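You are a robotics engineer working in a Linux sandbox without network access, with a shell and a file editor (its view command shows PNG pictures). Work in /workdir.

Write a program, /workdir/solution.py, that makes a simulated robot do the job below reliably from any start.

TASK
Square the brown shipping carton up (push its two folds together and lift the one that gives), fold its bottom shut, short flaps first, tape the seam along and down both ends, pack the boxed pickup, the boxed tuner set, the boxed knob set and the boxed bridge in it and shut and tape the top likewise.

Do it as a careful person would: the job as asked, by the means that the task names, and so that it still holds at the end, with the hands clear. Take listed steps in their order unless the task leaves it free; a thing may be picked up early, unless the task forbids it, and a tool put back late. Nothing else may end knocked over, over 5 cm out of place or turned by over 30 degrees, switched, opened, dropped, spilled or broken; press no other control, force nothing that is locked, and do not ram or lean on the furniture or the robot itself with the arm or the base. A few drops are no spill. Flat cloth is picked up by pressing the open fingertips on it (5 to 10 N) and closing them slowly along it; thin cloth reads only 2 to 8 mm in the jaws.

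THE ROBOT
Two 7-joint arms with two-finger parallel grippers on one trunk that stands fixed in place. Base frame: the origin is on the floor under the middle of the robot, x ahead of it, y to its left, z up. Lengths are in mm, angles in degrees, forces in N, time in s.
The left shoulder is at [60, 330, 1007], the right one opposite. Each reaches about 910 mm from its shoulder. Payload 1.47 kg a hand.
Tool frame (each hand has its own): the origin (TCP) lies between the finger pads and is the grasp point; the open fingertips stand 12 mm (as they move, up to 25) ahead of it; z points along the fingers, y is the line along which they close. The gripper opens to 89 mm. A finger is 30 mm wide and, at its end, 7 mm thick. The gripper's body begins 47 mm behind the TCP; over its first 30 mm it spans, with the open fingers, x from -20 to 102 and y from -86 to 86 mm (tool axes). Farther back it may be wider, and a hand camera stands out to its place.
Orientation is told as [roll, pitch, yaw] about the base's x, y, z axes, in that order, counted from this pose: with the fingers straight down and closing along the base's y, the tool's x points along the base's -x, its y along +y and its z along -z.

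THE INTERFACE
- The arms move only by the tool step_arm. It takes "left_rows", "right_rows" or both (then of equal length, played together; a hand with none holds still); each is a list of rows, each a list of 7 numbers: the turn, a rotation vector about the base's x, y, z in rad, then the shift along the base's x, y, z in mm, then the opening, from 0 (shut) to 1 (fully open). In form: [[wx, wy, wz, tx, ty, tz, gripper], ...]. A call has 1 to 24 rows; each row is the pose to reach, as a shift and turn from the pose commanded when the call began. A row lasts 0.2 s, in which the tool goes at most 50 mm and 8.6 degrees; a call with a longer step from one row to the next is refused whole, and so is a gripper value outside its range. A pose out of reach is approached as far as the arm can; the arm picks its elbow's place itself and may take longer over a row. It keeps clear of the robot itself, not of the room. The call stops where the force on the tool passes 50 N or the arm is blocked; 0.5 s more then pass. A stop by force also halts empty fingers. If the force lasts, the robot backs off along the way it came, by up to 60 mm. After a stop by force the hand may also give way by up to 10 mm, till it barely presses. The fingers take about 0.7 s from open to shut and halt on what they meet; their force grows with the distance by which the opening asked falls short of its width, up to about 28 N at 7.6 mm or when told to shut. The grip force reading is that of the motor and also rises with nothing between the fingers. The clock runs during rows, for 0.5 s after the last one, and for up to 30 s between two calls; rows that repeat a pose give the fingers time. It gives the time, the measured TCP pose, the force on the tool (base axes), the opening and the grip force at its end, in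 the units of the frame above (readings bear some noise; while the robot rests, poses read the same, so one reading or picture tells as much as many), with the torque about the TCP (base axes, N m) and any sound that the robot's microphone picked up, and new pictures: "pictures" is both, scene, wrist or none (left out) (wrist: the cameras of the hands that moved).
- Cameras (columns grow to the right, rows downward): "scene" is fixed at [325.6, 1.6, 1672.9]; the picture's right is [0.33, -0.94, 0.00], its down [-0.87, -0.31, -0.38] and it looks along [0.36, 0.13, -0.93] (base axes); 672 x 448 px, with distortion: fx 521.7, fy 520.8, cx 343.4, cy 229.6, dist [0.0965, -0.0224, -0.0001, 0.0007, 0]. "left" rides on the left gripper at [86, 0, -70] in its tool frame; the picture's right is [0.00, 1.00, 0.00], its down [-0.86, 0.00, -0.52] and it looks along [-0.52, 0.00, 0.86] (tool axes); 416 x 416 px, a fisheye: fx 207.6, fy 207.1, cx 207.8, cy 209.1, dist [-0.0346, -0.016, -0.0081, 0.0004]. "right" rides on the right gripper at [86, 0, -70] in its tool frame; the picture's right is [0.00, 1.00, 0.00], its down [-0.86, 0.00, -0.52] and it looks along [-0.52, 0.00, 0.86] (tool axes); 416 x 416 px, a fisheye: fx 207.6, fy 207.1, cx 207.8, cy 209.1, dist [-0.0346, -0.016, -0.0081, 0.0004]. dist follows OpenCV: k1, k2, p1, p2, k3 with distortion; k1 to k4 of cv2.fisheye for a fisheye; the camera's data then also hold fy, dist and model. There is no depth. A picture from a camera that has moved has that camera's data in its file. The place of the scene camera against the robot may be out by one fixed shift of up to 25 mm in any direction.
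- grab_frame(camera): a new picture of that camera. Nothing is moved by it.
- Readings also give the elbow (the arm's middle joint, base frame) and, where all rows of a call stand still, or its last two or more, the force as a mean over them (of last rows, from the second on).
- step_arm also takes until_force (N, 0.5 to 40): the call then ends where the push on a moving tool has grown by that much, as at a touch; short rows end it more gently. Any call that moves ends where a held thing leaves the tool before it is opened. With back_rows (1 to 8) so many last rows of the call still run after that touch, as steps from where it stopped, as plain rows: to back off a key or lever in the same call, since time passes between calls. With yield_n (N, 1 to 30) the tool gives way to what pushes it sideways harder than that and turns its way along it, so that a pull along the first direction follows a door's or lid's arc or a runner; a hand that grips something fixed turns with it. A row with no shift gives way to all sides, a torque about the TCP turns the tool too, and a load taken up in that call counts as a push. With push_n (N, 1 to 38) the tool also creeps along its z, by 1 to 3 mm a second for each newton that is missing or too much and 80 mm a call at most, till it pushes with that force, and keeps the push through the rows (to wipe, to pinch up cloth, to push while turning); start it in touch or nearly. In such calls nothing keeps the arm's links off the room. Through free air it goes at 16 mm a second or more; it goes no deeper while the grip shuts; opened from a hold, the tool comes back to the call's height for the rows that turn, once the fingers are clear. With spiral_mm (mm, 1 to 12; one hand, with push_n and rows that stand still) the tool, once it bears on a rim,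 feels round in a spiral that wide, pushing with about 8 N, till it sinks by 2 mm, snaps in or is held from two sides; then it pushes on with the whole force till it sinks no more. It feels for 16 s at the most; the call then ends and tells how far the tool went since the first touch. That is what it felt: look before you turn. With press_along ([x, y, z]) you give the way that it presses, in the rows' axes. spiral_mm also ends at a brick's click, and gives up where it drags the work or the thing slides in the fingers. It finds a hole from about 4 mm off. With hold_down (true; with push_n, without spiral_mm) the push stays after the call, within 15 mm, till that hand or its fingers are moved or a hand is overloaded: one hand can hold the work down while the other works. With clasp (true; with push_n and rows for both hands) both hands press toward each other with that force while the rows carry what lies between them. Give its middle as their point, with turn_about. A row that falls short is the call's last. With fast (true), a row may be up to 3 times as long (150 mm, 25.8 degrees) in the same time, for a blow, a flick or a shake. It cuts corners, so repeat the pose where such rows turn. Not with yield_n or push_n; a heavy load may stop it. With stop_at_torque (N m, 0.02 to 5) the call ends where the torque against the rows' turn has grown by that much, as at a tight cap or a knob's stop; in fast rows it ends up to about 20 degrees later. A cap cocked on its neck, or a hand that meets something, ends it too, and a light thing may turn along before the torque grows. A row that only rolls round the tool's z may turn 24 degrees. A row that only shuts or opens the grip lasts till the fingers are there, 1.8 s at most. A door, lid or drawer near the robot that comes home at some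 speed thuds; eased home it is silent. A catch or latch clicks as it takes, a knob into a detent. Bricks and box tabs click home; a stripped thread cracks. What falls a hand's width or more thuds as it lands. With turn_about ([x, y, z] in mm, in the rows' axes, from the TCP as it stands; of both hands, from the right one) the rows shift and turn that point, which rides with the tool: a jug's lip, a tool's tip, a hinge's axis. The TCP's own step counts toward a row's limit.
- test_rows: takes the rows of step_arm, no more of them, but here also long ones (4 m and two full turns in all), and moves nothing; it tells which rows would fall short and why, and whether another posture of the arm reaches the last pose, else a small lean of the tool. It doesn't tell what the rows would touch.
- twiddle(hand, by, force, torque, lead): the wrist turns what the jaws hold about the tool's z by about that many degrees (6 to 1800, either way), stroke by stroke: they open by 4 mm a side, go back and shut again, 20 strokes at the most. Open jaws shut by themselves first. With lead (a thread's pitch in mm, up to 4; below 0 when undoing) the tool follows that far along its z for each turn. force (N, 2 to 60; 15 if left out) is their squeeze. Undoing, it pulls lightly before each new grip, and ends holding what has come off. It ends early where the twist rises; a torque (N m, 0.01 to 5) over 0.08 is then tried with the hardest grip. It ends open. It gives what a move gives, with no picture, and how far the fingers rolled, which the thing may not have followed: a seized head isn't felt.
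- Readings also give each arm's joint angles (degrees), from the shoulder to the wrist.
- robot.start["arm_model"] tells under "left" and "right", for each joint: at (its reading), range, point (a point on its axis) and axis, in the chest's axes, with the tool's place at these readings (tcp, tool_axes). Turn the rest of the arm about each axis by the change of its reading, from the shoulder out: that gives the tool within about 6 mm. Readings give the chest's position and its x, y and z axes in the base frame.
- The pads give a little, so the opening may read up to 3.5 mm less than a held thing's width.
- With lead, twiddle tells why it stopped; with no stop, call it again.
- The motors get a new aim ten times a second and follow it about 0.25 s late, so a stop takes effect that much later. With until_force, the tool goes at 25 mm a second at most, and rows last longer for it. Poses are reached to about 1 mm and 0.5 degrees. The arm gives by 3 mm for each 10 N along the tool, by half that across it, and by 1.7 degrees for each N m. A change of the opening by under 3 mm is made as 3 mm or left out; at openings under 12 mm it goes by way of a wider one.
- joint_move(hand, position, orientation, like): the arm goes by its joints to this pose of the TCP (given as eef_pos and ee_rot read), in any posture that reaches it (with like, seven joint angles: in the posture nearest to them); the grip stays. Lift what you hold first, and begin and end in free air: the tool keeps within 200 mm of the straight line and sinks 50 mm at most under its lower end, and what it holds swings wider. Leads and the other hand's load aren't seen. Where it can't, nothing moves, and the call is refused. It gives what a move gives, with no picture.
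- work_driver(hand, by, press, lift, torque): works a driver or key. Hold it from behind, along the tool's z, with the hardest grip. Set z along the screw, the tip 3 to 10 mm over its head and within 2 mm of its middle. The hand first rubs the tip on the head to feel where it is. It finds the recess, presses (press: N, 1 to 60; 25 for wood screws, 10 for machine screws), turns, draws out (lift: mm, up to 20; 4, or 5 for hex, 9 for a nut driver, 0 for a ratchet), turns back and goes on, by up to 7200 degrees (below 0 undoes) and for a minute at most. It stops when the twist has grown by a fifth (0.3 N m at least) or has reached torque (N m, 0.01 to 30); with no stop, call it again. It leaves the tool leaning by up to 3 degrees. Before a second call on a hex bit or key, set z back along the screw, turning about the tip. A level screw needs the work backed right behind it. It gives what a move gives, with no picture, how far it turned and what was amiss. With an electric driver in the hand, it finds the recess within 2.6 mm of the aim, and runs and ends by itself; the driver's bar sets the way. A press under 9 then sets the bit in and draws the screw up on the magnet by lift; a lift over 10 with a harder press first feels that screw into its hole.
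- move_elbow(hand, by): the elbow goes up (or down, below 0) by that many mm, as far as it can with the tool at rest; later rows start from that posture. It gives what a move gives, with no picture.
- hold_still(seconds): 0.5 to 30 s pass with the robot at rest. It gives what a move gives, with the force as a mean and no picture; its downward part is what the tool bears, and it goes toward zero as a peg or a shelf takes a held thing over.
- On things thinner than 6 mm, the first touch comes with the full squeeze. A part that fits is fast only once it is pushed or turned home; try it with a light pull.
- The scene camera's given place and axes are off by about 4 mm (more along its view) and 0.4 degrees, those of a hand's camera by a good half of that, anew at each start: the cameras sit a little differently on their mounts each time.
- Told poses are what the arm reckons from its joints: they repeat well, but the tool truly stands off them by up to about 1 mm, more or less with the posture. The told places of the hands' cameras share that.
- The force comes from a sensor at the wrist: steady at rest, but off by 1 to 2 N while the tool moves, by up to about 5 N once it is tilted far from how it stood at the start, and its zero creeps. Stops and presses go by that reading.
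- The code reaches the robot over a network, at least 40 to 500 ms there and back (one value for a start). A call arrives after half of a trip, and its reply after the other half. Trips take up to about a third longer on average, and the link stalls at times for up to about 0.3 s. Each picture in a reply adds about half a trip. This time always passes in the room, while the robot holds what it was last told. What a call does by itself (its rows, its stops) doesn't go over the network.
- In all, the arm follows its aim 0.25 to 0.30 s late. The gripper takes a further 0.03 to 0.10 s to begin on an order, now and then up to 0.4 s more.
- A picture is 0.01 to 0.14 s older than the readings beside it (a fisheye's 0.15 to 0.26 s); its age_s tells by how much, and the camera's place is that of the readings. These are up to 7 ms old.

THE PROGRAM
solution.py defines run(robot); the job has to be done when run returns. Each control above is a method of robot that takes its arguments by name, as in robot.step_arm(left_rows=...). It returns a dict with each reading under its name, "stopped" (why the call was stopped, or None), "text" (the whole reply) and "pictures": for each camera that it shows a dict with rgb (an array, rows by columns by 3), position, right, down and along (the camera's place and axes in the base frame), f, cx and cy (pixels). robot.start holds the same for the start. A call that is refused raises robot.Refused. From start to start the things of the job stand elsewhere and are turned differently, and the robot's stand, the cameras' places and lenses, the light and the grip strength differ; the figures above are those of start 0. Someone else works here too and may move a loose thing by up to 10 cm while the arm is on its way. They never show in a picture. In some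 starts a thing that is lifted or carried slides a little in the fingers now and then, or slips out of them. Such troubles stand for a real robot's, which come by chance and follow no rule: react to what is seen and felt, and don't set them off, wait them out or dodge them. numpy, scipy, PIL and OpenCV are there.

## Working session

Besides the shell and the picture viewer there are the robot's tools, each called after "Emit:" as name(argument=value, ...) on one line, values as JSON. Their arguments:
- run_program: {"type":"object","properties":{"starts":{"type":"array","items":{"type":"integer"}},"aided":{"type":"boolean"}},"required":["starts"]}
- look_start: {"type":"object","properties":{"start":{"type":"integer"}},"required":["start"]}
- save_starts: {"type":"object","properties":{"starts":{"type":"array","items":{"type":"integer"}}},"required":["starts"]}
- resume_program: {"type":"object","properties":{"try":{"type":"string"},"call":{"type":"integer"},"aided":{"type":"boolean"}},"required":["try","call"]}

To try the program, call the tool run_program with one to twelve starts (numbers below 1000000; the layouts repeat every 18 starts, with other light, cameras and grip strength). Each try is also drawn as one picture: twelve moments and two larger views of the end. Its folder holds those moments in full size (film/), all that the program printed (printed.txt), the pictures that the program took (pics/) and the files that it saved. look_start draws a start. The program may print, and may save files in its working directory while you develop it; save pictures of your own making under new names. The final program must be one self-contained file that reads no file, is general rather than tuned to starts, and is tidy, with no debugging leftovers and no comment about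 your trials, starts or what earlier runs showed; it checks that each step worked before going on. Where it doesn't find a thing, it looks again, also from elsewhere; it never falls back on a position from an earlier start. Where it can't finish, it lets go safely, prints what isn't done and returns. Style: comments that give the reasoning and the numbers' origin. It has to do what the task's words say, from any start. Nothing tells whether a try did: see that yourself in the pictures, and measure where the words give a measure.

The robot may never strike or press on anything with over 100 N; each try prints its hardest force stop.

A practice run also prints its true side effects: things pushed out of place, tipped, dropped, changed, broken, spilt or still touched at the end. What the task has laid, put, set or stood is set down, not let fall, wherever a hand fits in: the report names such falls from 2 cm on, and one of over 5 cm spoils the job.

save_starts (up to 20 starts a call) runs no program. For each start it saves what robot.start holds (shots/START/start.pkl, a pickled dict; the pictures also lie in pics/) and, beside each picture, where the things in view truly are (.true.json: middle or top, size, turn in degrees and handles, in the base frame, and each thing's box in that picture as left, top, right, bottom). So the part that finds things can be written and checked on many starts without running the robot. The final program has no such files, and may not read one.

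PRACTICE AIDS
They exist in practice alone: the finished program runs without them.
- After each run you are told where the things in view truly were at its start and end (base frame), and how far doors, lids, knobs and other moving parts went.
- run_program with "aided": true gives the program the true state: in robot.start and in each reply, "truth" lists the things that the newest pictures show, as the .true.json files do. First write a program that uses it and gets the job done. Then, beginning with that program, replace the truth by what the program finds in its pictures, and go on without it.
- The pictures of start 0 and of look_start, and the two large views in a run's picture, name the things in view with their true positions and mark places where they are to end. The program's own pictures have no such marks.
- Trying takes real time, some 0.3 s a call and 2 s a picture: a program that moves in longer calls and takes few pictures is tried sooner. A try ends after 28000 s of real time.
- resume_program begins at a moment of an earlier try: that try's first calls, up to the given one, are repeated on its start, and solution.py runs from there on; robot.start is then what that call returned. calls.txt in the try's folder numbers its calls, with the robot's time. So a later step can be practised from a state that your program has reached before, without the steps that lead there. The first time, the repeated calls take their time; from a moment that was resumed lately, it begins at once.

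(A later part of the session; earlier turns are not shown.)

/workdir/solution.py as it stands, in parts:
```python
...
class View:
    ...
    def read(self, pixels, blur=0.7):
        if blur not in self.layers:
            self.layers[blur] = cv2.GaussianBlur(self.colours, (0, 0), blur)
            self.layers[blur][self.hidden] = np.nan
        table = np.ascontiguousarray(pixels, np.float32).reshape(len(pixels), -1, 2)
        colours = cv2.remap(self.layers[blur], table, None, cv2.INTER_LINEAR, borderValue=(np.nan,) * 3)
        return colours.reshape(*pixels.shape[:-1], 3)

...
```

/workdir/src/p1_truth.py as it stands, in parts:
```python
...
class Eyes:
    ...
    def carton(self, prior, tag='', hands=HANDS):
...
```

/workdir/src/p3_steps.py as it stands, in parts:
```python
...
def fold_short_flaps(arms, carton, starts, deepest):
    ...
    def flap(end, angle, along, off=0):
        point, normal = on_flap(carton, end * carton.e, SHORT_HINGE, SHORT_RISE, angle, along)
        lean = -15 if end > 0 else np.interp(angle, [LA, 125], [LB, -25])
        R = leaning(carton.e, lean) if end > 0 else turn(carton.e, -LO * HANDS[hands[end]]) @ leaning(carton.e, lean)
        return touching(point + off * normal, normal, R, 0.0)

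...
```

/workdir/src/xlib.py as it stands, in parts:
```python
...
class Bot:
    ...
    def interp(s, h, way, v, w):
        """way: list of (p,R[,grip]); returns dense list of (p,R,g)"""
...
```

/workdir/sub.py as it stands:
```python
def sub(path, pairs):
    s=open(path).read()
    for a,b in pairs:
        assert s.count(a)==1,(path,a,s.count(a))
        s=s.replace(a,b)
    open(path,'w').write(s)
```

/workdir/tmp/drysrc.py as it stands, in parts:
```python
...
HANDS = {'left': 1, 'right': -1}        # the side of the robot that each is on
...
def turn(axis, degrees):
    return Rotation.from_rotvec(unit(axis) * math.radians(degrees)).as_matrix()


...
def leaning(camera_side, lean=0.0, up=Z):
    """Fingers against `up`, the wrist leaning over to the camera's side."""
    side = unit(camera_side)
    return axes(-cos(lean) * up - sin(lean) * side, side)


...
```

```bash
cd /workdir && cat src/p1a_fit.py; cat src/p1b_find.py
```

```text
# ------------------------------------------------------------------ pictures

class View:
    """A picture from a hand's fisheye camera.

    `hidden` holds groups of points; what lies behind any group reads NaN.
    """

    def __init__(self, picture, hidden=(), shift=0.0, cast=0.0):
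        self.at = np.array(picture['position'], float) + shift
        self.R = np.column_stack([picture[axis] for axis in ('right', 'down', 'along')])
        self.focal = np.array([picture['f'], picture['fy']])
        self.middle = np.array([picture['cx'], picture['cy']])
        self.dist = [*picture['dist'][::-1], 1.0]
        # Brightness, warmth and greenness. As logarithms, light and shade change only the first.
        red, green, blue = np.log(np.asarray(picture['rgb'], np.float32) + 10).transpose(2, 0, 1)
        self.colours = np.dstack([(red + green + blue) / 3, red - blue, green - (red + blue) / 2]) - np.float32(cast)
        self.layers = {}
        free = cv2.circle(np.zeros(red.shape, np.uint8), tuple(map(int, self.middle)), len(red) // 2, 1, -1)
        for points in hidden:
            cv2.fillConvexPoly(free, cv2.convexHull(self.pixels(points).astype(np.int32)), 0)
        self.hidden = cv2.erode(free, np.ones((5, 5), np.uint8)) == 0

    def pixels(self, points):
        local = (points - self.at) @ self.R
        off_axis = np.hypot(local[..., 0], local[..., 1]) + 1e-9
        angle = np.minimum(np.arctan2(off_axis, local[..., 2]), 1.45)     # the lens's formula turns back beyond
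        return local[..., :2] * (angle * np.polyval(self.dist, angle ** 2) / off_axis)[..., None] * self.focal + self.middle

    def read(self, pixels, blur=0.7):
        if blur not in self.layers:
            self.layers[blur] = cv2.GaussianBlur(self.colours, (0, 0), blur)
            self.layers[blur][self.hidden] = np.nan
        table = np.ascontiguousarray(pixels, np.float32).reshape(len(pixels), -1, 2)
        colours = cv2.remap(self.layers[blur], table, None, cv2.INTER_LINEAR, borderValue=(np.nan,) * 3)
        return colours.reshape(*pixels.shape[:-1], 3)

    def colour(self, points):
        return self.read(self.pixels(points))

    def contrast(self, strokes, step):
        """How clear an edge lies under each stroke (three points in a line), from 0 to 1.

        The picture is blurred to about `step` mm. Differences are averaged along a
        stroke with their sign, so that an edge counts and clutter cancels.
        """
        size = step * self.focal[0] / norm(strokes.reshape(-1, 3).mean(axis=0) - self.at)
        blur = 3.0 if size > 5 else 1.5 if size > 2.2 else 0.7
        pixels = self.pixels(strokes)
        along = pixels[..., 2:, :] - pixels[..., :1, :]
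        across = along[..., ::-1] * (1, -1) * (blur + 0.6) / (np.linalg.norm(along, axis=-1, keepdims=True) + 1e-6)
        change = (self.read(pixels + across, blur) - self.read(pixels - across, blur)).mean(axis=-2)
        strength = np.linalg.norm(change * (1, 1.5, 2.5), axis=-1)
        return strength / (strength + 0.3)

    def sees(self, strokes, panels=()):
        """Which strokes are in the picture and not behind a panel (a corner and two sides)."""
        shape, strokes = strokes.shape[:-2], strokes.reshape(-1, 3, 3)
        points = strokes[:, 1]
        seen = np.isfinite(self.colour(strokes)).all(axis=(1, 2))
        for corner, a, b in panels:
            start, way = (np.linalg.solve(np.column_stack([a, b, unit(np.cross(a, b))]), v.T)
                          for v in ((points - corner), (self.at - points)))
            share = -start[2] / (way[2] + 1e-9)
            hit = start[:2] + share * way[:2]
            seen &= ~((np.abs(start[2]) > 2.5) & (share > 0) & (share < 1) & (np.abs(hit - 0.5) < 0.49).all(axis=0))
        return seen.reshape(shape)


def hand_parts(pose):
    """Points on the parts of a hand that its own camera sees."""
    w = pose.grip * JAWS / 2
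    blocks = [((-30, -56, -100), (30, 56, -48))]
    for side in (1, -1):
        blocks += [((-15, side * w, -20), (15, side * (w + 11), tip_length(pose.grip))),
                   ((-10, side * w, -60), (10, side * (38 + w), -22))]
    return [pose.p + np.array(list(itertools.product(*np.linspace(*block, 5).T))) @ pose.R.T for block in blocks]


def line(a, b, length=18):
    """Strokes along a straight edge."""
    count = max(1, round(norm(np.subtract(b, a)) / length))
    return np.linspace(a, b, 6 * count + 1)[1::2].reshape(count, 3, 3)


def circle(middle, radius, count=16):
    """Strokes round a circle in the x-y plane."""
    angles = np.linspace(0, 2 * math.pi, 3 * count, endpoint=False)
    return (middle + radius * np.column_stack([np.cos(angles), np.sin(angles), 0 * angles])).reshape(count, 3, 3)


def borders(panels, length=18):
    return np.vstack([line(*ends, length) for corner, a, b in panels
                      for ends in ((corner, corner + a), (corner, corner + b),
                                   (corner + a, corner + a + b), (corner + b, corner + a + b))])


def faces(size):
    """The panels of a block round the origin."""
    sides = np.diag(np.array(size, float))
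    return [(-sides.sum(axis=0) / 2 + far * sides[k], sides[k - 1], sides[k - 2]) for k in range(3) for far in (0, 1)]


def placed(panels, origin, R):
    return [(origin + R @ corner, R @ a, R @ b) for corner, a, b in panels]


def carried(strokes, frame, changes):
    """Strokes given in a frame (origin, axes), for each of several shifts and turns in its own axes."""
    turns = frame[1] @ Rotation.from_rotvec(np.radians(changes[:, 3:6])).as_matrix()
    moved = (strokes.reshape(-1, 3) @ turns.transpose(0, 2, 1)).reshape(-1, *strokes.shape)
    return moved + (frame[0] + changes[:, :3] @ frame[1].T)[:, None, None]


def fit(views, strokes, frame, reach, panels=(), step=4.0):
    """The frame near `frame` in which the model's strokes lie best on edges, and how well (0 to 1).

    `reach` bounds the three shifts and the three turns. All of it is searched in
    steps of `step` mm; then the steps are halved round the best few, down to 0.3 mm.
    """
    origin, R = frame[:2]
    seen = [(view, strokes[view.sees(origin + strokes @ R.T, placed(panels, origin, R))]) for view in views]
    seen = [(view, own) for view, own in seen if len(own)]
    count = sum(len(own) for _, own in seen)
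    if count < 6:
        return Pose(origin, R), 0.0
    arm = np.sqrt((strokes ** 2).sum(axis=2).mean())
    steps = step * np.repeat([1, math.degrees(1 / arm)], 3) * (np.array(reach) > 0)
    changes = np.array(list(itertools.product(*(s * np.arange(-round(r / s), round(r / s) + 1) if r else [0]
                                                for r, s in zip(reach, steps)))), float)
    neighbours = np.array(list(itertools.product(*((-1, 0, 1) if r else (0,) for r in reach))))
    while True:
        # A stroke that moves out of sight counts as much as one on no edge at all.
        scores = np.concatenate([sum(np.nan_to_num(view.contrast(carried(own, frame, part), step), nan=0.15).sum(axis=1)
                                     for view, own in seen) / count
                                 for part in np.array_split(changes, len(changes) // 1000 + 1)])
        best = changes[np.argsort(-scores)[:16 if step > 2 else 4]]
        if step < 0.45:
            turned = Rotation.from_rotvec(np.radians(best[0, 3:])).as_matrix()
            return Pose(origin + R @ best[0, :3], R @ turned), float(scores.max())
        step, steps = step / 2, steps / 2
        changes = np.unique((best[:, None] + neighbours * steps).reshape(-1, 6).round(6), axis=0)


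def fit_place(views, strokes, place, far, turned, panels=(), step=4.0):
    """As `fit`, for a thing that stands on the table."""
    pose, score = fit(views, strokes, (place.c, place.R), (far, far, 0, 0, 0, turned), panels, step)
    return Place(*pose.p, place.yaw + wrap(bearing(pose.R[:, 0]) - place.yaw)), score


def ramp(values, low, high):
    return np.clip((values - low) / (high - low), 0, 1)


class Plan:
    """What views show of an area (its corners) on the level z, as if seen from straight above."""
    CELL = 3.0

    def __init__(self, views, area, z):
        self.points = self.grid(*area) + z * Z
        colours = np.array([view.colour(self.points) for view in views])
        # Where views overlap, the one that sees the plane most finely counts most.
        weights = np.array([((view.at[2] - z) / np.linalg.norm(self.points - view.at, axis=2) ** 3) ** 2
                            for view in views])[..., None] * np.isfinite(colours)
        self.colours = np.nansum(colours * weights, axis=0) / np.where(weights.any(axis=0), weights.sum(axis=0), np.nan)
        self.bright, self.warm, self.green = np.moveaxis(self.colours, -1, 0)

    def grid(self, low, high):
        xs, ys = (np.arange(a, b + 1, self.CELL) for a, b in zip(low, high))
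        return np.stack(np.broadcast_arrays(xs[:, None], ys, 0), axis=2)

    def match(self, terms, radius, yaws, count=1):
        """The best few (place, score) for a shape.

        `terms(e, u)` lists (layer, region, weight): the layer's mean over that region
        of the shape counts so much. What no view shows counts as 0.
        """
        scores, half = [], self.CELL * math.ceil(radius / self.CELL)
        for yaw in yaws:
            e, u, _ = np.moveaxis(self.grid((-half, -half), (half, half)) @ turn(Z, yaw), -1, 0)
            scores.append(sum(cv2.filter2D(np.float32(np.nan_to_num(layer)), -1, np.float32(weight * region / region.sum()),
                                           borderType=cv2.BORDER_CONSTANT) for layer, region, weight in terms(e, u)))
        best, turned = np.max(scores, axis=0), np.argmax(scores, axis=0)
        peaks = sorted(zip(*np.nonzero(best == ndimage.maximum_filter(best, 7))), key=lambda cell: -best[cell])
        return [(Place(*self.points[cell], yaws[turned[cell]]), float(best[cell])) for cell in peaks[:count]]

    def match_block(self, layer, long, wide, yaws, count=1):
        """As `match`, for a rectangle at whose outline a layer steps from 1 down to 0."""
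        def terms(e, u):
            out = np.maximum(np.abs(e) - long / 2, np.abs(u) - wide / 2)
            return [(layer - 0.5, np.abs(out + 8 * s) < 8, s) for s in (1, -1)]
        return self.match(terms, math.hypot(long, wide) / 2 + 24, yaws, count)


# ------------------------------------------------------------------ finding things

REACHED = (180, -560), (1000, 480)      # corners of the area that the arms reach, with a margin
MAT_DEEP, MAT_WIDE = 225.0, 325.0       # half sizes
FLAPS = {'far': X, 'near': -X, 'left': Y, 'right': -Y}      # the way out through each flap's wall
# How far the upper flaps stand bent in: at first, with the short ones creased, with all creased, and taped.
OPEN, HALF_FOLDED, FOLDED, SHUT = (dict(zip(FLAPS, (short, short, long, long)))
                                   for short, long in ((0, 0), (60, 0), (88, 48), (90, 90)))
TAPE_HALF = 24.0


def around(place, radius):
    return place.c[:2] - radius, place.c[:2] + radius


def best_of(fits, least):
    """The thing of the best (thing, score), or None if that score is under `least`."""
    thing, score = max(fits, key=lambda found: found[1], default=(None, 0))
    return thing if score > least else None


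def mat_colour(view):
    """The grey mat shows a camera's colour cast: it is the coolest of the large areas before the robot."""
    colours = Plan([view], ((380, -250), (780, 200)), TABLE).colours.reshape(-1, 3)
    colours = colours[np.isfinite(colours[:, 0])]
    return np.median(colours[np.abs(colours[:, 1] - np.percentile(colours[:, 1], 20)) < 0.1], axis=0)


def find_mat(views):
    plan = Plan(views, REACHED, TABLE)
    return best_of(plan.match_block(ramp(-plan.warm, -0.28, -0.12), 2 * MAT_DEEP, 2 * MAT_WIDE, [0]), 0.15)


def find_leaflet(views, mat):
    """The middle of the line where the white leaflet stands behind the mat."""
    plan = Plan(views, ((mat.c[0] + 100, mat.c[1] - 400), (mat.c[0] + 550, mat.c[1] + 450)), TABLE)
    white = ramp(plan.bright - plan.warm, 0.15, 0.4)
    return best_of(plan.match(lambda e, u: [(white, (np.abs(u) < 200) & (np.abs(e - 12 * s) < 12), s) for s in (1, -1)],
                              205, range(-20, 21, 2)), 0.4)


def flat_strokes():
    """The upper layer of the flat carton, its short panel towards +u: outline and slots.

    The long panel lies level, 12 mm up; the short one slopes down from it to 7.
    """
    def at(e, u):
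        return e, u, float(np.interp(u, [30, FLAT_WIDE], [12, 7]))

    edges = [(at(-50, u), at(50, u)) for u in (-FLAT_WIDE, FLAT_WIDE)]
    for s in (1, -1):
        for reach, near, far in ((FLAT_DEEP, -176, 27), (FLAT_DEEP - 2, 32, 176)):
            corners = [at(s * 51, near), at(s * reach, near), at(s * reach, far), at(s * 51, far)]
            edges += zip(corners, corners[1:])
    return np.vstack([line(*edge) for edge in edges])


def find_flat(views, area, last=None):
    """The flat carton, with u towards its short upper panel."""
    plan = Plan(views, area, TABLE + 10)
    blocks = plan.match_block(ramp(plan.warm, 0.12, 0.28), 2 * FLAT_DEEP, 2 * FLAT_WIDE, range(-90, 90, 4), 2)
    guesses = [Place(*rough.c[:2], TABLE, wrap(rough.yaw + half)) for rough, _ in blocks for half in (0, 180)]
    return best_of((fit_place(views, flat_strokes(), guess, 12, 4) for guess in guesses + [last] if guess), 0.38)


def flap_panel(name, angle, up=1):
    """A flap of the standing carton, bent in by `angle`; `up` is -1 for those underneath."""
    out = FLAPS[name]
    hinge, rise, long, half = ((SHORT_HINGE, SHORT_RISE, SHORT_FLAP, 72) if out[0]
                               else (LONG_HINGE, LONG_RISE, LONG_FLAP, 102))
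    along = half * np.cross(Z, out)
    return hinge * out + up * rise * Z - along, 2 * along, long * (up * cos(angle) * Z - sin(angle) * out)


def carton_panels(carton, angles):
    """Walls and flaps of the standing carton, with the upper flaps at these angles."""
    walls = faces(2 * np.array([HALF_LONG, HALF_WIDE, HALF_HIGH + 1]))[:4]
    under = [flap_panel(name, 0, -1) for name in FLAPS if carton.c[2] > UPRIGHT + 1]
    return walls + under + [flap_panel(name, angle) for name, angle in angles.items()]


def find_carton(views, last, states):
    """(place, state) of the standing carton, its flaps being about as in one of these states.

    Shifted along a wall, half of the edges still match. So it is not only sought
    near its last place but also, more coarsely, as far as someone may have moved it.
    """
    fits = []
    for state in states:
        panels = carton_panels(last, state)
        rough, _ = fit_place(views, borders(panels, 45), last, 110, 16, panels, step=9)
        for guess in (last, rough) if rough.off(last) > 10 else (last,):
            place, score = fit_place(views, borders(panels), guess, 16, 6, panels)
            fits.append(((place, state), score))
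    return best_of(fits, 0.28)


def flap_angle(views, carton, angles, name):
    """How far a flap is bent in: where every view shows its free edges, and board within them."""
    others = placed(carton_panels(carton, {k: a for k, a in angles.items() if k != name}), carton.c, carton.R)
    tried = np.arange(-16, 100, 2)
    panels = placed([flap_panel(name, angle) for angle in tried], carton.c, carton.R)
    edges = np.array([np.vstack([line(c + up, c + up + along, 12), line(c + 0.3 * up, c + up, 10),
                                 line(c + along + 0.3 * up, c + along + up, 10)]) for c, along, up in panels])
    face = np.array([np.vstack([line(c + k * up, c + k * up + along, 12) for k in (0.6, 0.85)]) for c, along, up in panels])
    scores = 1.0
    for view in views:
        bright, warm, _ = np.moveaxis(view.colour(face[:, :, 1]), -1, 0)
        scores *= np.where(view.sees(edges, others), view.contrast(edges, 1.5), 0.3).mean(axis=1)
        scores *= np.where(view.sees(face, others), ramp(warm, 0.1, 0.25) * ramp(bright, -1.5, -1.2), 1).mean(axis=1)
    # Edges behind the carton can line up by chance, so a surprise has to be clearly better.
    return int(tried[np.argmax(np.nan_to_num(scores) ** (1 / len(views)) + 0.06 * (np.abs(tried - angles[name]) < 15))])


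def tape_shows(views, start, end, across):
    """Whether both edges of a strip of tape run all the way from `start` to `end`, within 10 mm."""
    edges = np.array([[line(start, end, 16) + (off + s * TAPE_HALF) * across for s in (1, -1)] for off in range(-10, 11)])
    # Glare or a finger may spoil one view or one edge, but hardly all at the same place.
    contrasts = np.nan_to_num([view.contrast(edges, 1.5) for view in views])
    return contrasts[:, contrasts.mean(axis=(0, 2, 3)).argmax()].max(axis=(0, 1)).min() > 0.25


def gun_strokes():
    """The lying gun (u is the roll's side): rim of the roll, ring round its red hub, roller and handle."""
    return np.vstack([roll_strokes(16) + HUB * (1, -1, -1), circle(ROLLER * (1, -1, 0) + 27 * Z, ROLLER_RADIUS, 6),
                      *(line((HANDLE_END + 6, u, 8), (18, u, 8), 10) for u in (-HANDLE_HALF, HANDLE_HALF))])


def roll_strokes(count):
    return np.vstack([circle(np.zeros(3), radius, count) for radius in (36, 38, ROLL_RADIUS - 0.5)])


def find_gun(views, area, last=None):
    plan = Plan(views, area, TABLE + 48)
    red = ramp(-plan.green, 0.08, 0.2)

    def terms(e, u):
        hub = np.hypot(e - ROLL[0], u + ROLL[1])
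        handle = np.maximum(np.abs(e + 47) - 65, np.abs(u) - HANDLE_HALF)
        return [(red, (hub < 35) | (handle < 0), 1), (red, (np.abs(hub - 46) < 7) | (np.abs(handle - 12) < 6), -1)]

    guesses = [rough.raised(TABLE + GUN_HALF) for rough, _ in plan.match(terms, 150, range(-180, 180, 5))]
    return best_of((fit_place(views, gun_strokes(), guess, 9, 6, step=3) for guess in guesses + [last] if guess), 0.58)


def box_strokes(size, printed):
    """A box's edges and, on its printed top, the white stripe and the round logo."""
    long, wide, high = size
    strokes = [borders(faces(size)[:4], 12)]
    if printed:
        strokes += [line((-long / 2, wide / 4, high / 2), (long / 2, wide / 4, high / 2), 12),
                    circle((0.32 * wide - long / 2, -wide / 8, high / 2), wide / 4, 10)]
    return np.vstack(strokes)


def ink(colours, name):
    """1 where colours (against the mat's) are those of this box, -1 where they are another's."""
    bright, warm, green = np.moveaxis(colours, -1, 0)
    inks = {'pickup': ramp(-warm, 0.2, 0.4), 'tuner set': ramp(-green, 0.08, 0.2),
            'knob set': ramp(green - 0.3 * np.abs(warm), 0.06, 0.16)}
    black = ramp(-bright, 0, 0.3) * ramp(-warm, -0.3, -0.1)        # shadows are dark too, but warm
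    own, others = inks.pop(name, black), np.max([*inks.values()], axis=0)
    return own * (1 - others) - others


def fit_box(views, rough, far, turned):
    """(box, score) near a rough guess. Edges count most, since glare can wash the colour out."""
    place, score = fit_place(views, box_strokes(rough.size, rough.printed), rough, far, turned, faces(rough.size), 2.5)
    long, wide, high = rough.size
    top = np.array([place.at(e * long, u * wide, high / 2) for e in np.linspace(-0.15, 0.4, 8) for u in (-0.3, -0.15, 0, 0.15)])
    dyed = np.nan_to_num([ink(view.colour(top), rough.name) for view in views]).mean(axis=1)
    return rough.at_place(place), score + 0.1 * dyed[np.abs(dyed).argmax()]


def find_box(views, area, name, last=None, tumbled=False):
    """A box that lies with its printed top up or, if it may have tumbled, on any long face."""
    long, wide, high = BOXES[name][0]

    def terms(e, u):
        top = (np.abs(e) < long / 2) & (np.abs(u) < wide / 2)
        logo = np.hypot(e - 0.32 * wide + long / 2, u + wide / 8) < wide / 4
        return [(light, top & (u > wide / 4), 0.3), (light, logo, 0.3),
                (ink(plan.colours, name) - 0.6 * light, top & (u < wide / 4) & ~logo, 1)]

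    plan = Plan(views, area, TABLE + high)
    light = np.tanh((plan.bright - ndimage.gaussian_filter(np.nan_to_num(plan.bright), 5)) / 0.25)
    guesses = [Box(name, (long, wide, high), True, place.raised(TABLE + high / 2))
               for place, _ in plan.match(terms, 57, range(-180, 180, 12), 5)]
    for size in ((long, wide, high), (long, high, wide)) if tumbled else ():
        plan = Plan(views, area, TABLE + size[2])
        guesses += [Box(name, size, False, place.raised(TABLE + size[2] / 2))
                    for place, _ in plan.match_block(ink(plan.colours, name), *size[:2], range(0, 180, 12), 3)]
    return best_of((fit_box(views, guess, 10, 12) for guess in guesses + [last] if guess), 0.55)


def hand_strokes():
    """The open fingers' outline and the double rim of the gripper's body, in the tool frame."""
    edges = []
    for s in (1, -1):
        edges += [line((-12.9, s * 44.4, -20), (-12.9, s * 44.4, 6), 7), line((-10, s * 44.4, 10.1), (10, s * 44.4, 10.1), 7),
                  line((14, s * 46, 12.3), (14, s * 50, 12.3)), line((14, s * 53.2, 7), (14, s * 54.5, -12), 7)]
        edges += [line((33, 0, z), (33, s * 30, z - 0.7), 15) for z in (-50.1, -51.5)]
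    return np.vstack(edges)


class Eyes:
    """The two hand cameras. They come much closer to the work than the scene camera does."""

    def __init__(self, robot, arms):
        self.robot, self.arms = robot, arms
        self.mount = dict.fromkeys(HANDS, np.zeros(3))      # a camera's true place against its told one, in the tool frame
        self.cast = dict.fromkeys(HANDS, 0.0)

    def picture(self, hand):
        reply = self.robot.grab_frame(camera=hand)
        self.arms.now = {**self.arms.now, **reply}
        return reply['pictures'][hand]

    def view(self, hand, hide=(), picture=None):
        picture = picture or self.picture(hand)
        own = self.arms.pose(hand)
        hidden = [*hand_parts(own), hand_outline(self.arms.pose(OTHER[hand])), *hide]
        return View(picture, hidden, own.R @ self.mount[hand], self.cast[hand])

    def views(self, hide=()):
        return [self.view(hand, hide) for hand in HANDS]

    def calibrate(self, hand):
        """Each camera sits a few mm off its told place; where its own open fingers appear shows by how much."""
        picture = self.picture(hand)
        pose = self.arms.pose(hand)
        seen, score = fit([View(picture)], hand_strokes(), pose, (9, 9, 9, 0, 0, 0), step=1.5)
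        if score < 0.5:
            raise Trouble('the %s camera does not show its fingers' % hand)
        self.mount[hand], self.cast[hand] = (pose.p - seen.p) @ pose.R, 0.0
        self.cast[hand] = mat_colour(self.view(hand, picture=picture))

    def gun_seat(self, last):
        """The gun's pose in the right tool frame, from its roll just under the camera, or None.

        It slides along its handle and swings about the pads far more easily than it shifts
        across them, and the picture hardly tells a swing from that shift; so the shift is sought last.
        """
        picture = self.picture('right')
        hand = self.arms.pose('right')
        views = [View(picture, hand_parts(hand), hand.R @ self.mount['right'])]
        seat = (hand.p + hand.R @ last.p, hand.R @ last.R)
        rough = best_of((fit(views, roll_strokes(24) + HUB, (seat[0] + slid * seat[1][:, 0], seat[1]), (9, 2, 0, 0, 14, 0), step=2)
                         for slid in (0, -15, 15, 30, 45, 60)), 0.42)
        if not rough:
            return None
        hub, _ = fit(views, roll_strokes(24), (rough.p + rough.R @ HUB, rough.R), (1, 1, 1, 0, 1, 0), step=1)
        return Pose((hub.p - hub.R @ HUB - hand.p) @ hand.R, hand.R.T @ hub.R)
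```

```bash
cd /workdir && cat src/p2_plan.py; cat src/p9_dev.py; cat mka.sh; cat dry2.sh; cat mv.sh
```

```text
# ------------------------------------------------------------------ planning

def block_outline(place, long, wide):
    """Points round a block's footprint."""
    steps = np.linspace(-0.5, 0.5, 7)
    return np.array([place.at(a * long, b * wide) for a in steps for b in steps if 0.5 in (abs(a), abs(b))])


def gun_outline(gun):
    """Points round the gun as it lies: handle, roll and head (u is the roll's side)."""
    handle = [(e, u) for e in np.linspace(HANDLE_END, 20, 8) for u in (-HANDLE_HALF, HANDLE_HALF)]
    roll = [(ROLL[0] + ROLL_RADIUS * cos(a), -ROLL[1] + ROLL_RADIUS * sin(a)) for a in range(0, 360, 20)]
    head = [(140, 15), (175, 0), (195, -33), (183, -46), (140, -25)]
    return np.array([gun.at(e, u) for e, u in handle + roll + head])


def packing_pose(carton):
    """The most that packing asks of an arm: a box above the flaps at the far end."""
    return entry_pose(stack_pose(carton, *BOXES['tuner set'], FLOOR, 14), FLOOR)


def cheapest(places, quick, slow):
    """The place with the least sum of two costs; the slow one is only worked out where it can matter."""
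    best, least = None, math.inf
    for cost, place in sorted(((quick(place), place) for place in places), key=lambda pair: pair[0]):
        if cost >= least:
            break
        cost += slow(place)
        if cost < least:
            best, least = place, cost
    return best


class Bench:
    """What stands on the table, as last seen."""

    def __init__(self, mat, leaflet):
        # The table ends 25 mm before the mat and 20 to its right; to its left lie loose guitar parts.
        self.front, self.left = mat.c[0] - MAT_DEEP, mat.c[1] + MAT_WIDE
        self.area = (self.front - 25, mat.c[1] - MAT_WIDE - 20), (leaflet.c[0] + 30, self.left + 170)
        self.leaflet = leaflet
        self.gun, self.boxes = None, dict.fromkeys(BOXES)       # the boxes that are still to be packed

    def before_leaflet(self, points):
        """The room between points and the leaflet, which leans back."""
        return np.min((self.leaflet.c - points) @ (self.leaflet.e - 0.2 * Z))

    def box_outlines(self, but=None):
        return [block_outline(box, *box.size[:2]) for name, box in self.boxes.items() if name != but]

    def squaring_place(self, flat, mirror, goal):
        """The nearest place where the fingers have room at both folds."""
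        outlines = [gun_outline(self.gun), *self.box_outlines()]

        def crowding(place):
            corners = block_outline(place, 2 * HALF_HIGH, 2 * FLAT_WIDE + 80)
            total = 0.02 * place.off(flat) + 4 * (place.off(flat) > 1)
            total += max(0, 3 - flat.towards(place, 0.5).gap(outlines[0], FLAT_DEEP, FLAT_WIDE))
            for outline in outlines:
                # A finger stands 8 mm off its fold and is 30 wide; the pair spans 90.
                room = min(place.gap(outline, FLAT_DEEP, FLAT_WIDE), place.gap(outline, 45, FLAT_WIDE + 40))
                total += float(np.interp(room, [-200, 3, 6, 20], [410, 6, 2, 0]))
            total += max(0, self.front + 20 - corners[:, 0].min())      # flaps may overhang, walls not
            total += 0.3 * max(0, corners[:, 1].max() - self.left - 100)
            return total + 0.5 * max(0, abs(place.yaw + 5) - 15)

        def awkwardness(place):
            total = sum(strain(hand, beside_fold(place, side, 120)) for hand, side in HANDS.items())
            total += self.tightness(tips(place.at(0, -65 * mirror, 20), leaning(-mirror * place.u, 32), 0.7, -PAD))
            return 0.3 * (total + pitches(*(lying_place(place, mirror), goal)[::mirror])[0])

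        return cheapest((Place(flat.c[0] + dx, flat.c[1] + dy, TABLE, flat.yaw + turned)
                         for dx in range(-120, 41, 10) for dy in range(-90, 91, 10)
                         for turned in (0, -20, -10, -5, 5, 10, 20)), crowding, awkwardness)

    def standing_places(self, z):
        places = (Place(x, y, z, yaw) for x in range(360, 601, 10) for y in range(-160, 201, 10)
                  for yaw in (-18, -12, -6, 0))
        return [place for place in places if place.c[0] > self.front + 90 and place.c[1] < self.left]

    def taping_place(self, z, now=None):
        """Where the gun reaches both ends of the carton; it stays where it is `now` if that will do."""
        gun, boxes = gun_outline(self.gun), self.box_outlines()

        def crowding(place):
            total = max(0, 95 - place.gap(gun, HALF_LONG, HALF_WIDE))
            for box in boxes:
                gap = place.gap(box, HALF_LONG, HALF_WIDE)
                total += max(0, 30 - gap) + 0.05 * max(0, 75 - gap)
            total += max(0, self.front + HALF_LONG - place.c[0]) + max(0, 255 - self.before_leaflet(place.raised(TABLE).c))
            total += max(0, place.c[1] + 60 - self.left) - 4 * (place is now)
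            return total + 0.01 * abs(place.c[1] - 30) + 0.01 * abs(place.c[0] - 500) + 0.1 * abs(place.yaw + 6)

        def awkwardness(place):
            rollers = ((HALF_LONG + 25, LID + 12, FAR_PITCH), (-HALF_LONG - 12, LID + 12, NEAR_PITCH),
                       (-HALF_LONG - 12, LID - 50, NEAR_PITCH), (-HALF_LONG - 32, LID + 50, 55))
            total = sum(strain('right', gun_pose(place.at(e, 0, up), place.e, pitch)) for e, up, pitch in rollers) / 2
            total += strain('left', holding_pose(place, 50))
            if self.boxes:
                cost, back, _ = pitches(place, place)
                total += cost + self.tightness(*map(clasp(place.raised(UPRIGHT + 20), back, HALF_WIDE + 25), (1, -1)))
                total += sum(strain(hand, packing_pose(place)) for hand in HANDS)
            return 0.3 * total

        return cheapest(self.standing_places(z) + ([now] if now else []), crowding, awkwardness)

    def packing_place(self, name, carton):
        """Where to slide the carton so that a box can be fetched, or None."""
        gun, boxes = gun_outline(self.gun), np.vstack(self.box_outlines())
        box = self.boxes[name].c[None]

        def cost(place):
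            return 0.2 * place.off(carton) - min(230, place.gap(box, HALF_LONG, HALF_WIDE))

        free = (place for place in sorted(self.standing_places(UPRIGHT), key=cost)
                if place.gap(gun, HALF_LONG, HALF_WIDE) > 50
                and min(carton.towards(place, k / 5).gap(boxes, HALF_LONG, HALF_WIDE) for k in range(1, 6)) > 8)
        return next((place for place in itertools.islice(free, 0, 200, 20) if self.way_to(name, place)), None)

    def way_to(self, name, carton):
        """(hand, pose, None) to grasp a box, (hand, pose, last pose) to slide it first, or None."""
        grasp = self.pick(self.boxes[name], carton)
        if grasp and grasp[0] > 4:
            return (*grasp[1:], None)
        return self.pull(name, carton)

    def hand_room(self, pose, carton=None, but=None):
        """How far the hand stays from all but the box that it goes for."""
        points = hand_outline(pose)
        gaps = [Place(*self.gun.at(42, -14), self.gun.yaw).gap(points, 154, 31, GUN_HALF),
                Place(*self.gun.at(ROLL[0], -ROLL[1]), self.gun.yaw).gap(points, 52, 55, GUN_HALF),
                self.before_leaflet(points)]
        gaps += [box.gap(points, *box.size / 2) for name, box in self.boxes.items() if name != but]
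        if carton:
            gaps.append(carton.raised(TABLE).gap(points, HALF_LONG + 3, HALF_WIDE + 3, LID + LONG_RISE + LONG_FLAP))
        return min(gaps)

    def tightness(self, *poses):
        """A cost for poses of a hand that have less than 15 mm of room."""
        return sum(2 * max(0, 15 - self.hand_room(pose)) for pose in poses)

    def pick(self, box, carton):
        """(room, hand, pose) of the best grasp across the box, or None.

        The hand may lean by 12 degrees at most: more, and the higher finger
        misses the box's side, or the box hangs askew in the carton.
        """
        long, wide, high = box.size
        best = None
        for hand, side, lean in itertools.product(HANDS, (1, -1), (0, 6, 12)):
            home = -unit(from_shoulder(hand, box.c) * (1, 1, 0))
            R = turn(np.cross(Z, home), lean) @ leaning(side * box.e)
            pose = tips(box.at(side * (HAND_BACK - long / 2), 0, high / 2 - GRIP_DEPTH), R, wide / JAWS)
            pose = Pose(pose.p, R, (wide + 20) / JAWS)
            if stretch(hand, pose) < 634 and abs(twist(hand, pose)) < 165 and stretch(hand, packing_pose(carton)) < 638:
                room = self.hand_room(pose, carton, box.name)
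                merit = min(room, 20) - 0.3 * lean - 0.005 * stretch(hand, pose)
                if best is None or merit > best[0]:
                    best = merit, room, hand, pose
        return best and best[1:]

    def pull(self, name, carton):
        """(hand, first pose, last pose) to slide a box to where it can be grasped, or None."""
        box = self.boxes[name]
        long, wide, high = box.size
        others = np.vstack([gun_outline(self.gun), block_outline(carton, 2 * HALF_LONG, 2 * HALF_WIDE),
                            *self.box_outlines(but=name)])
        goals = []
        for far, way in itertools.product(range(30, 211, 30), range(0, 360, 20)):
            goal = Place(*(box.c + far * (turn(Z, way) @ X)), box.yaw)
            tight = min(box.towards(goal, share).gap(others, long / 2, wide / 2) for share in (0.25, 0.5, 0.75, 1))
            inside = self.front + 50 < goal.c[0] and goal.c[1] < max(box.c[1], self.left + 40)
            grasp = inside and self.pick(box.at_place(goal), carton)
            if grasp and grasp[0] > 6:
                goals.append((0.1 * far - min(grasp[0], 20) + 2 * max(0, 6 - tight), goal))
        for _, goal in sorted(goals, key=lambda g: g[0])[:12]:
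            ways = []
            for hand, lean, heading in itertools.product(HANDS, (0, 15, 25, 35, 45), range(-135, 136, 45)):
                home = -unit(from_shoulder(hand, box.c) * (1, 1, 0))
                R = turn(np.cross(Z, home), lean) @ leaning(turn(Z, heading) @ -home)
                poses = [touching(place.at(z=high / 2), Z, R, 0.0) for place in (box, goal)]
                if max(stretch(hand, pose) for pose in poses) < 632:
                    room = min(self.hand_room(pose, carton, name) for pose in poses)
                    ways.append((min(room, 25) - 0.2 * lean - 0.02 * abs(heading), room, hand, poses))
            if ways:
                _, room, hand, poses = max(ways, key=lambda w: w[0])
                if room > 5:
                    return (hand, *poses)
        return None


def find_bench(views):
    mat = find_mat(views)
    # Without the leaflet in sight, nothing is planned far beyond the mat.
    return mat and Bench(mat, find_leaflet(views, mat) or Place(*mat.at(MAT_DEEP + 50), 0))


# ---- dev only: logs against the truth
import json, sys, time as _time
CN = 'brown shipping carton'
_T = {}
def _log(*a): open('dev.txt', 'a').write(' '.join(map(str, a)) + '\n')
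def _who():
    f = sys._getframe(2); names = []
    while f:
        if isinstance(f.f_locals.get('self'), Job) and f.f_code.co_name not in ('attempt', 'achieve', '<genexpr>', '<listcomp>', '<setcomp>'): names.append(f.f_code.co_name)
        f = f.f_back
    return '.'.join(names[::-1])
def _picture(self, hand):
    o = self.robot.grab_frame(camera=hand); self.arms.now = {**self.arms.now, **o}; c = o['pictures'][hand]
    tr = o.get('truth') or []
    if isinstance(tr, dict): tr = tr.get('things', [])
    for t in tr: _T[t['name']] = t
    open('views.jsonl', 'a').write(json.dumps(dict(tag=_who(), cam=hand, position=list(map(float, c['position'])), truth=tr,
        now={k: v for k, v in self.arms.now.items() if k.startswith(('left_', 'right_', 'time'))})) + '\n')
    _T['time'] = self.arms.now['time']
    return c
Eyes.picture = _picture
def _err(a, b, period=360):
    d = (a.c - b.c) @ b.R; return '%+.1f %+.1f %+.1f' % (d[0], d[1], wrap(a.yaw - b.yaw, period))
def _angles():
    return ' '.join(f"{n[22:].replace(' flap','').replace('bottom','B').replace('top','T').replace(' wall','W').replace(' ','')}={t['now']:.0f}"
                    for n, t in sorted(_T.items()) if n.startswith(CN) and 'now' in t and abs(t['now']) >= 1.5 and 'back wall' not in n and 'right wall' not in n)
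def _true(kind, r, a):
    T = _T
    if kind == 'find_flat':
        t = T[CN + ' back wall']; v = -unit(t['axis']); c = np.array(t['centre']) + 75 * np.cross(Z, v); t = Place(c[0], c[1], 740, bearing(v))
    if kind == 'find_gun':
        t = T['red tape gun']; t = Place(*(np.array(t['centre']) + turn(Z, t['yaw']) @ (-42, -17, 0))[:2], 769, t['yaw'])
    if kind == 'find_box':
        t = T['boxed ' + a[2]]; t = Place(*t['centre'], t['yaw'])
    if kind == 'find_carton':
        q = T[CN]; yaw = wrap(q['yaw'], 180); P = Place(0, 0, 0, yaw); ins = np.array(T[CN + ' inside']['top']); rc = np.array(q['centre'])
        c = rc + 76.5 * np.sign((ins - rc) @ P.u) * P.u; t = Place(c[0], c[1], rc[2], yaw)
        return (f"err {_err(r[0], t)}" if r else f'true {t}') + f" z{rc[2]:.0f} tilt{q['tilt']} {_angles()}"
    return f'err {_err(r, t)}' if r else f'true {t}'
_best = best_of; _scores = []
def best_of(fits, least):
    fits = list(fits); _scores[:] = sorted((round(float(s), 2) for _, s in fits), reverse=True)[:3]
    if sys._getframe(1).f_code.co_name == 'packed':
        b = max(fits, key=lambda f: f[1])[0]; t = _T.get('boxed ' + b.name)
        _log('   packed', b.name, _scores, t and (_err(b, Place(*t['centre'], t['yaw']), 180), t['centre'][2], t['tilt']))
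    return _best(fits, least)
def _wrap(kind):
    f = globals()[kind]
    def g(*a, **k):
        t0 = _time.process_time(); r = f(*a, **k)
        try: tr = _true(kind, r, a)
        except Exception as e: tr = ''
        shown = (r[0], list(r[1].values())[::2]) if kind == 'find_carton' and r else r
        _log(f"{_T.get('time', 0):.0f} {_who()} {kind[5:] if kind[:4] == 'find' else kind}", a[2] if kind == 'find_box' else a[3] if kind == 'flap_angle' else '', shown, _scores if kind[:4] == 'find' else '', tr, 't%.1f' % (_time.process_time() - t0))
        return r
    globals()[kind] = g
for _k in ('find_flat', 'find_gun', 'find_box', 'find_carton', 'flap_angle', 'tape_shows'): _wrap(_k)
_seat = Eyes.gun_seat
def _gun_seat(self, last):
    s = _seat(self, last); tr = ''
    if 'red tape gun' in _T:
        t = _T['red tape gun']; p, R = self.arms.pose('right')[:2]
        C = R.T @ (np.array(t['centre']) - p); H = R.T @ (np.array(t['handles'][0]) - p)
        d = math.degrees(math.atan2((C - H)[2], (C - H)[0])); Rg = turn(Y, -d); pg = C - Rg @ (42, C[1], 0)
        tr = f'true {pg.round(1)} {d:.1f} y{C[1]:.1f} roller err ' + (str((s.p + s.R @ ROLLER - pg - Rg @ ROLLER).round(1)) if s else '')
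    _log(f"{_T['time']:.0f}   seat", s and s.p.round(1), _scores[:1], tr)
    return s
Eyes.gun_seat = _gun_seat
_send = Arms._send
def _logged(self, rows, until):
    try:
        return _send(self, rows, until)
    finally:
        f = sys._getframe(1)
        while f.f_code.co_name in ('move', 'both', 'grip', 'through', '_restore', '<lambda>', 'press'): f = f.f_back
        o = self.now; j = lambda v, n=0: ' '.join(f'{x:.{n}f}' for x in v)
        s = f"{o['time']:.1f} {f.f_code.co_name}:{f.f_lineno}"
        for h in rows[0]: s += f" |{h[0]} {j(o[h + '_eef_pos'])} F {j(o[h + '_ft_force'], 1)} w{o[h + '_grip_width']:.0f}/{o[h + '_grip_force']:.0f} q {j(o[h + '_joint angles'])}"
        open('moves.txt', 'a').write(s + ' ' + str(o.get('heard') or '') + ' ' + (o['stopped'] or '')[:75] + '\n')
Arms._send = _logged
_print = print
def print(*a): _print('[%.0f]' % _T.get('time', 0), *a); _log('!!!', *a)
_achieve = Job.achieve
def _ach(self, what, how, check):
    _log('==', what, self.arms.now['time'])
    _achieve(self, what, how, check)
Job.achieve = _ach
#!/bin/bash
cd /workdir; ./mk.sh src/p0_head.py src/p1a_fit.py src/p1b_find.py src/p2_plan.py src/p3_steps.py src/p4_run.py "$@"
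#!/bin/bash
cd /workdir; (./py dry.py 0 2 3 4 6 1 5 8 12 > tmp/d1.txt 2>&1 &  ./py dry.py 7 9 10 11 13 16 14 15 17 > tmp/d2.txt 2>&1; wait); cat tmp/d1.txt tmp/d2.txt | cut -c1-170
#!/bin/bash
# mv.sh run t0 t1 [q]
awk -v a=$2 -v b=$3 '$1>=a && $1<=b' /workdir/runs/$1/moves.txt | if [ -z "$4" ]; then sed -E 's/ q [-0-9 ]+/ /g'; else cat; fi | cut -c1-${5:-190}
```

```bash
cd /workdir && cat > tmp/ed.py <<'EOF'
from sub import sub
sub('src/p3_steps.py', [
("""        lean = -15 if end > 0 else np.interp(angle, [LA, 125], [LB, -25])
        R = leaning(carton.e, lean) if end > 0 else turn(carton.e, -LO * HANDS[hands[end]]) @ leaning(carton.e, lean)
""",
"""        R = leaning(carton.e, -15)
        if end < 0:     # 7 degrees towards its own arm is all that the long flaps leave room for
            R = turn(carton.e, -7 * HANDS[hands[end]]) @ leaning(carton.e, np.interp(angle, [80, 125], [-48, -25]))
""")])
EOF
./py tmp/ed.py && time ./dry2.sh
```

```text
#### start 0
    flat (615, 45) turned 0 -> (545, 35) turned 0
    pull tuner set left [-15.  26.   0.]
    pull bridge right [-56. -21.   0.]
    site (550, 60) turned -6 time 491 calls 246
#### start 2
    flat (486, -192) turned 8 -> (446, -162) turned 3
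    site (530, -80) turned 0 time 476 calls 236
#### start 3
    shift (410, 110) turned 0 (500, 70) turned -6
    site (410, 110) turned 0 time 480 calls 235
#### start 4
    flat (559, 98) turned 8 -> (479, 58) turned 3
    site (500, 40) turned -6 time 483 calls 238
#### start 6
    flat (532, -124) turned -4 -> (432, -104) turned 1
    site (480, -20) turned -12 time 489 calls 239
    ! tape:1487 r 4 j4 0 2 [17, -31, 38, 177, 153, 72, -25]
    ! tape:1491 r 5 j4 0 3 [16, -46, 40, 176, 149, 67, -7]
    ! tape:1481 r 4 j4 0 1 [21, -38, 37, 177, 153, 68, -20]
    ! tape:1485 r 4 j4 0 1 [20, -36, 38, 177, 154, 69, -22]
    ! lift_off:1422 r 5 j4 0 9 [9, -53, 10, 176, 111, 71, 13]
#### start 1
    flat (502, -64) turned -24 -> (482, -34) turned -19
    site (500, 40) turned -6 time 483 calls 235
#### start 5
    pull tuner set left [-75. 130.   0.]
    pull knob set right [-15.  26.   0.]
    site (550, -50) turned -6 time 481 calls 241
#### start 8
    flat (565, -5) turned 0 -> (545, 5) turned -10
    pull knob set left [-30.  52.   0.]
    site (500, 40) turned -6 time 475 calls 237
    ! square:1773 r gun 6
    ! square_up:1171 r gun 6
#### start 12
    flat (512, -73) turned -1 -> (512, -93) turned -11
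    site (490, -20) turned -12 time 460 calls 232
    ! tape:1481 r 5 j4 0 1 [10, -40, 45, 176, 152, 72, -14]
    ! tape:1487 r 5 j4 0 1 [3, -56, 56, 176, 155, 74, 2]
    ! tape:1491 r 5 j4 0 3 [1, -55, 55, 176, 153, 76, 3]
    ! tape:1485 r 5 j4 0 1 [8, -37, 47, 176, 153, 74, -18]
#### start 7
    flat (548, -151) turned -29 -> (538, -151) turned -19
    pull tuner set left [-10.  59.   0.]
    site (500, 40) turned -6 time 483 calls 242
#### start 9
    site (490, 40) turned -6 time 454 calls 222
    ! grasp_box:1532 l stretch 637
#### start 10
    flat (497, -77) turned 9 -> (497, -77) turned 4
    site (490, 60) turned -6 time 468 calls 235
#### start 11
    flat (562, -106) turned 7 -> (472, -76) turned 2
    pull knob set right [-23.  19.   0.]
    site (500, -20) turned -12 time 475 calls 242
#### start 13
    site (450, 70) turned -6 time 466 calls 226
#### start 16
    flat (629, -177) turned -4 -> (579, -167) turned 1
    pull tuner set left [-21. 118.   0.]
    site (550, -50) turned -6 time 484 calls 241
    ! square:1770 l stretch 636
#### start 14
    flat (495, 108) turned -23 -> (495, 108) turned -3
    site (450, 100) turned -6 time 498 calls 240
    ! grasp_box:1532 l stretch 637
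15 incomplete
#### start 17
    flat (573, -7) turned -18 -> (543, -7) turned 2
    pull tuner set left [-5. 30.  0.]
    pull knob set left [-21. 118.   0.]
    site (550, 30) turned -6 time 496 calls 248
    ! square:1773 r gun 6
    ! square_up:1171 r gun 6
real	1m23.974s
user	2m20.939s
sys	0m0.126s
```

```bash
cd /workdir && ./mka.sh src/p9_dev.py && python -c "import ast;ast.parse(open('solution.py').read())" && wc -l solution.py
```

```text
built
2056 solution.py
```

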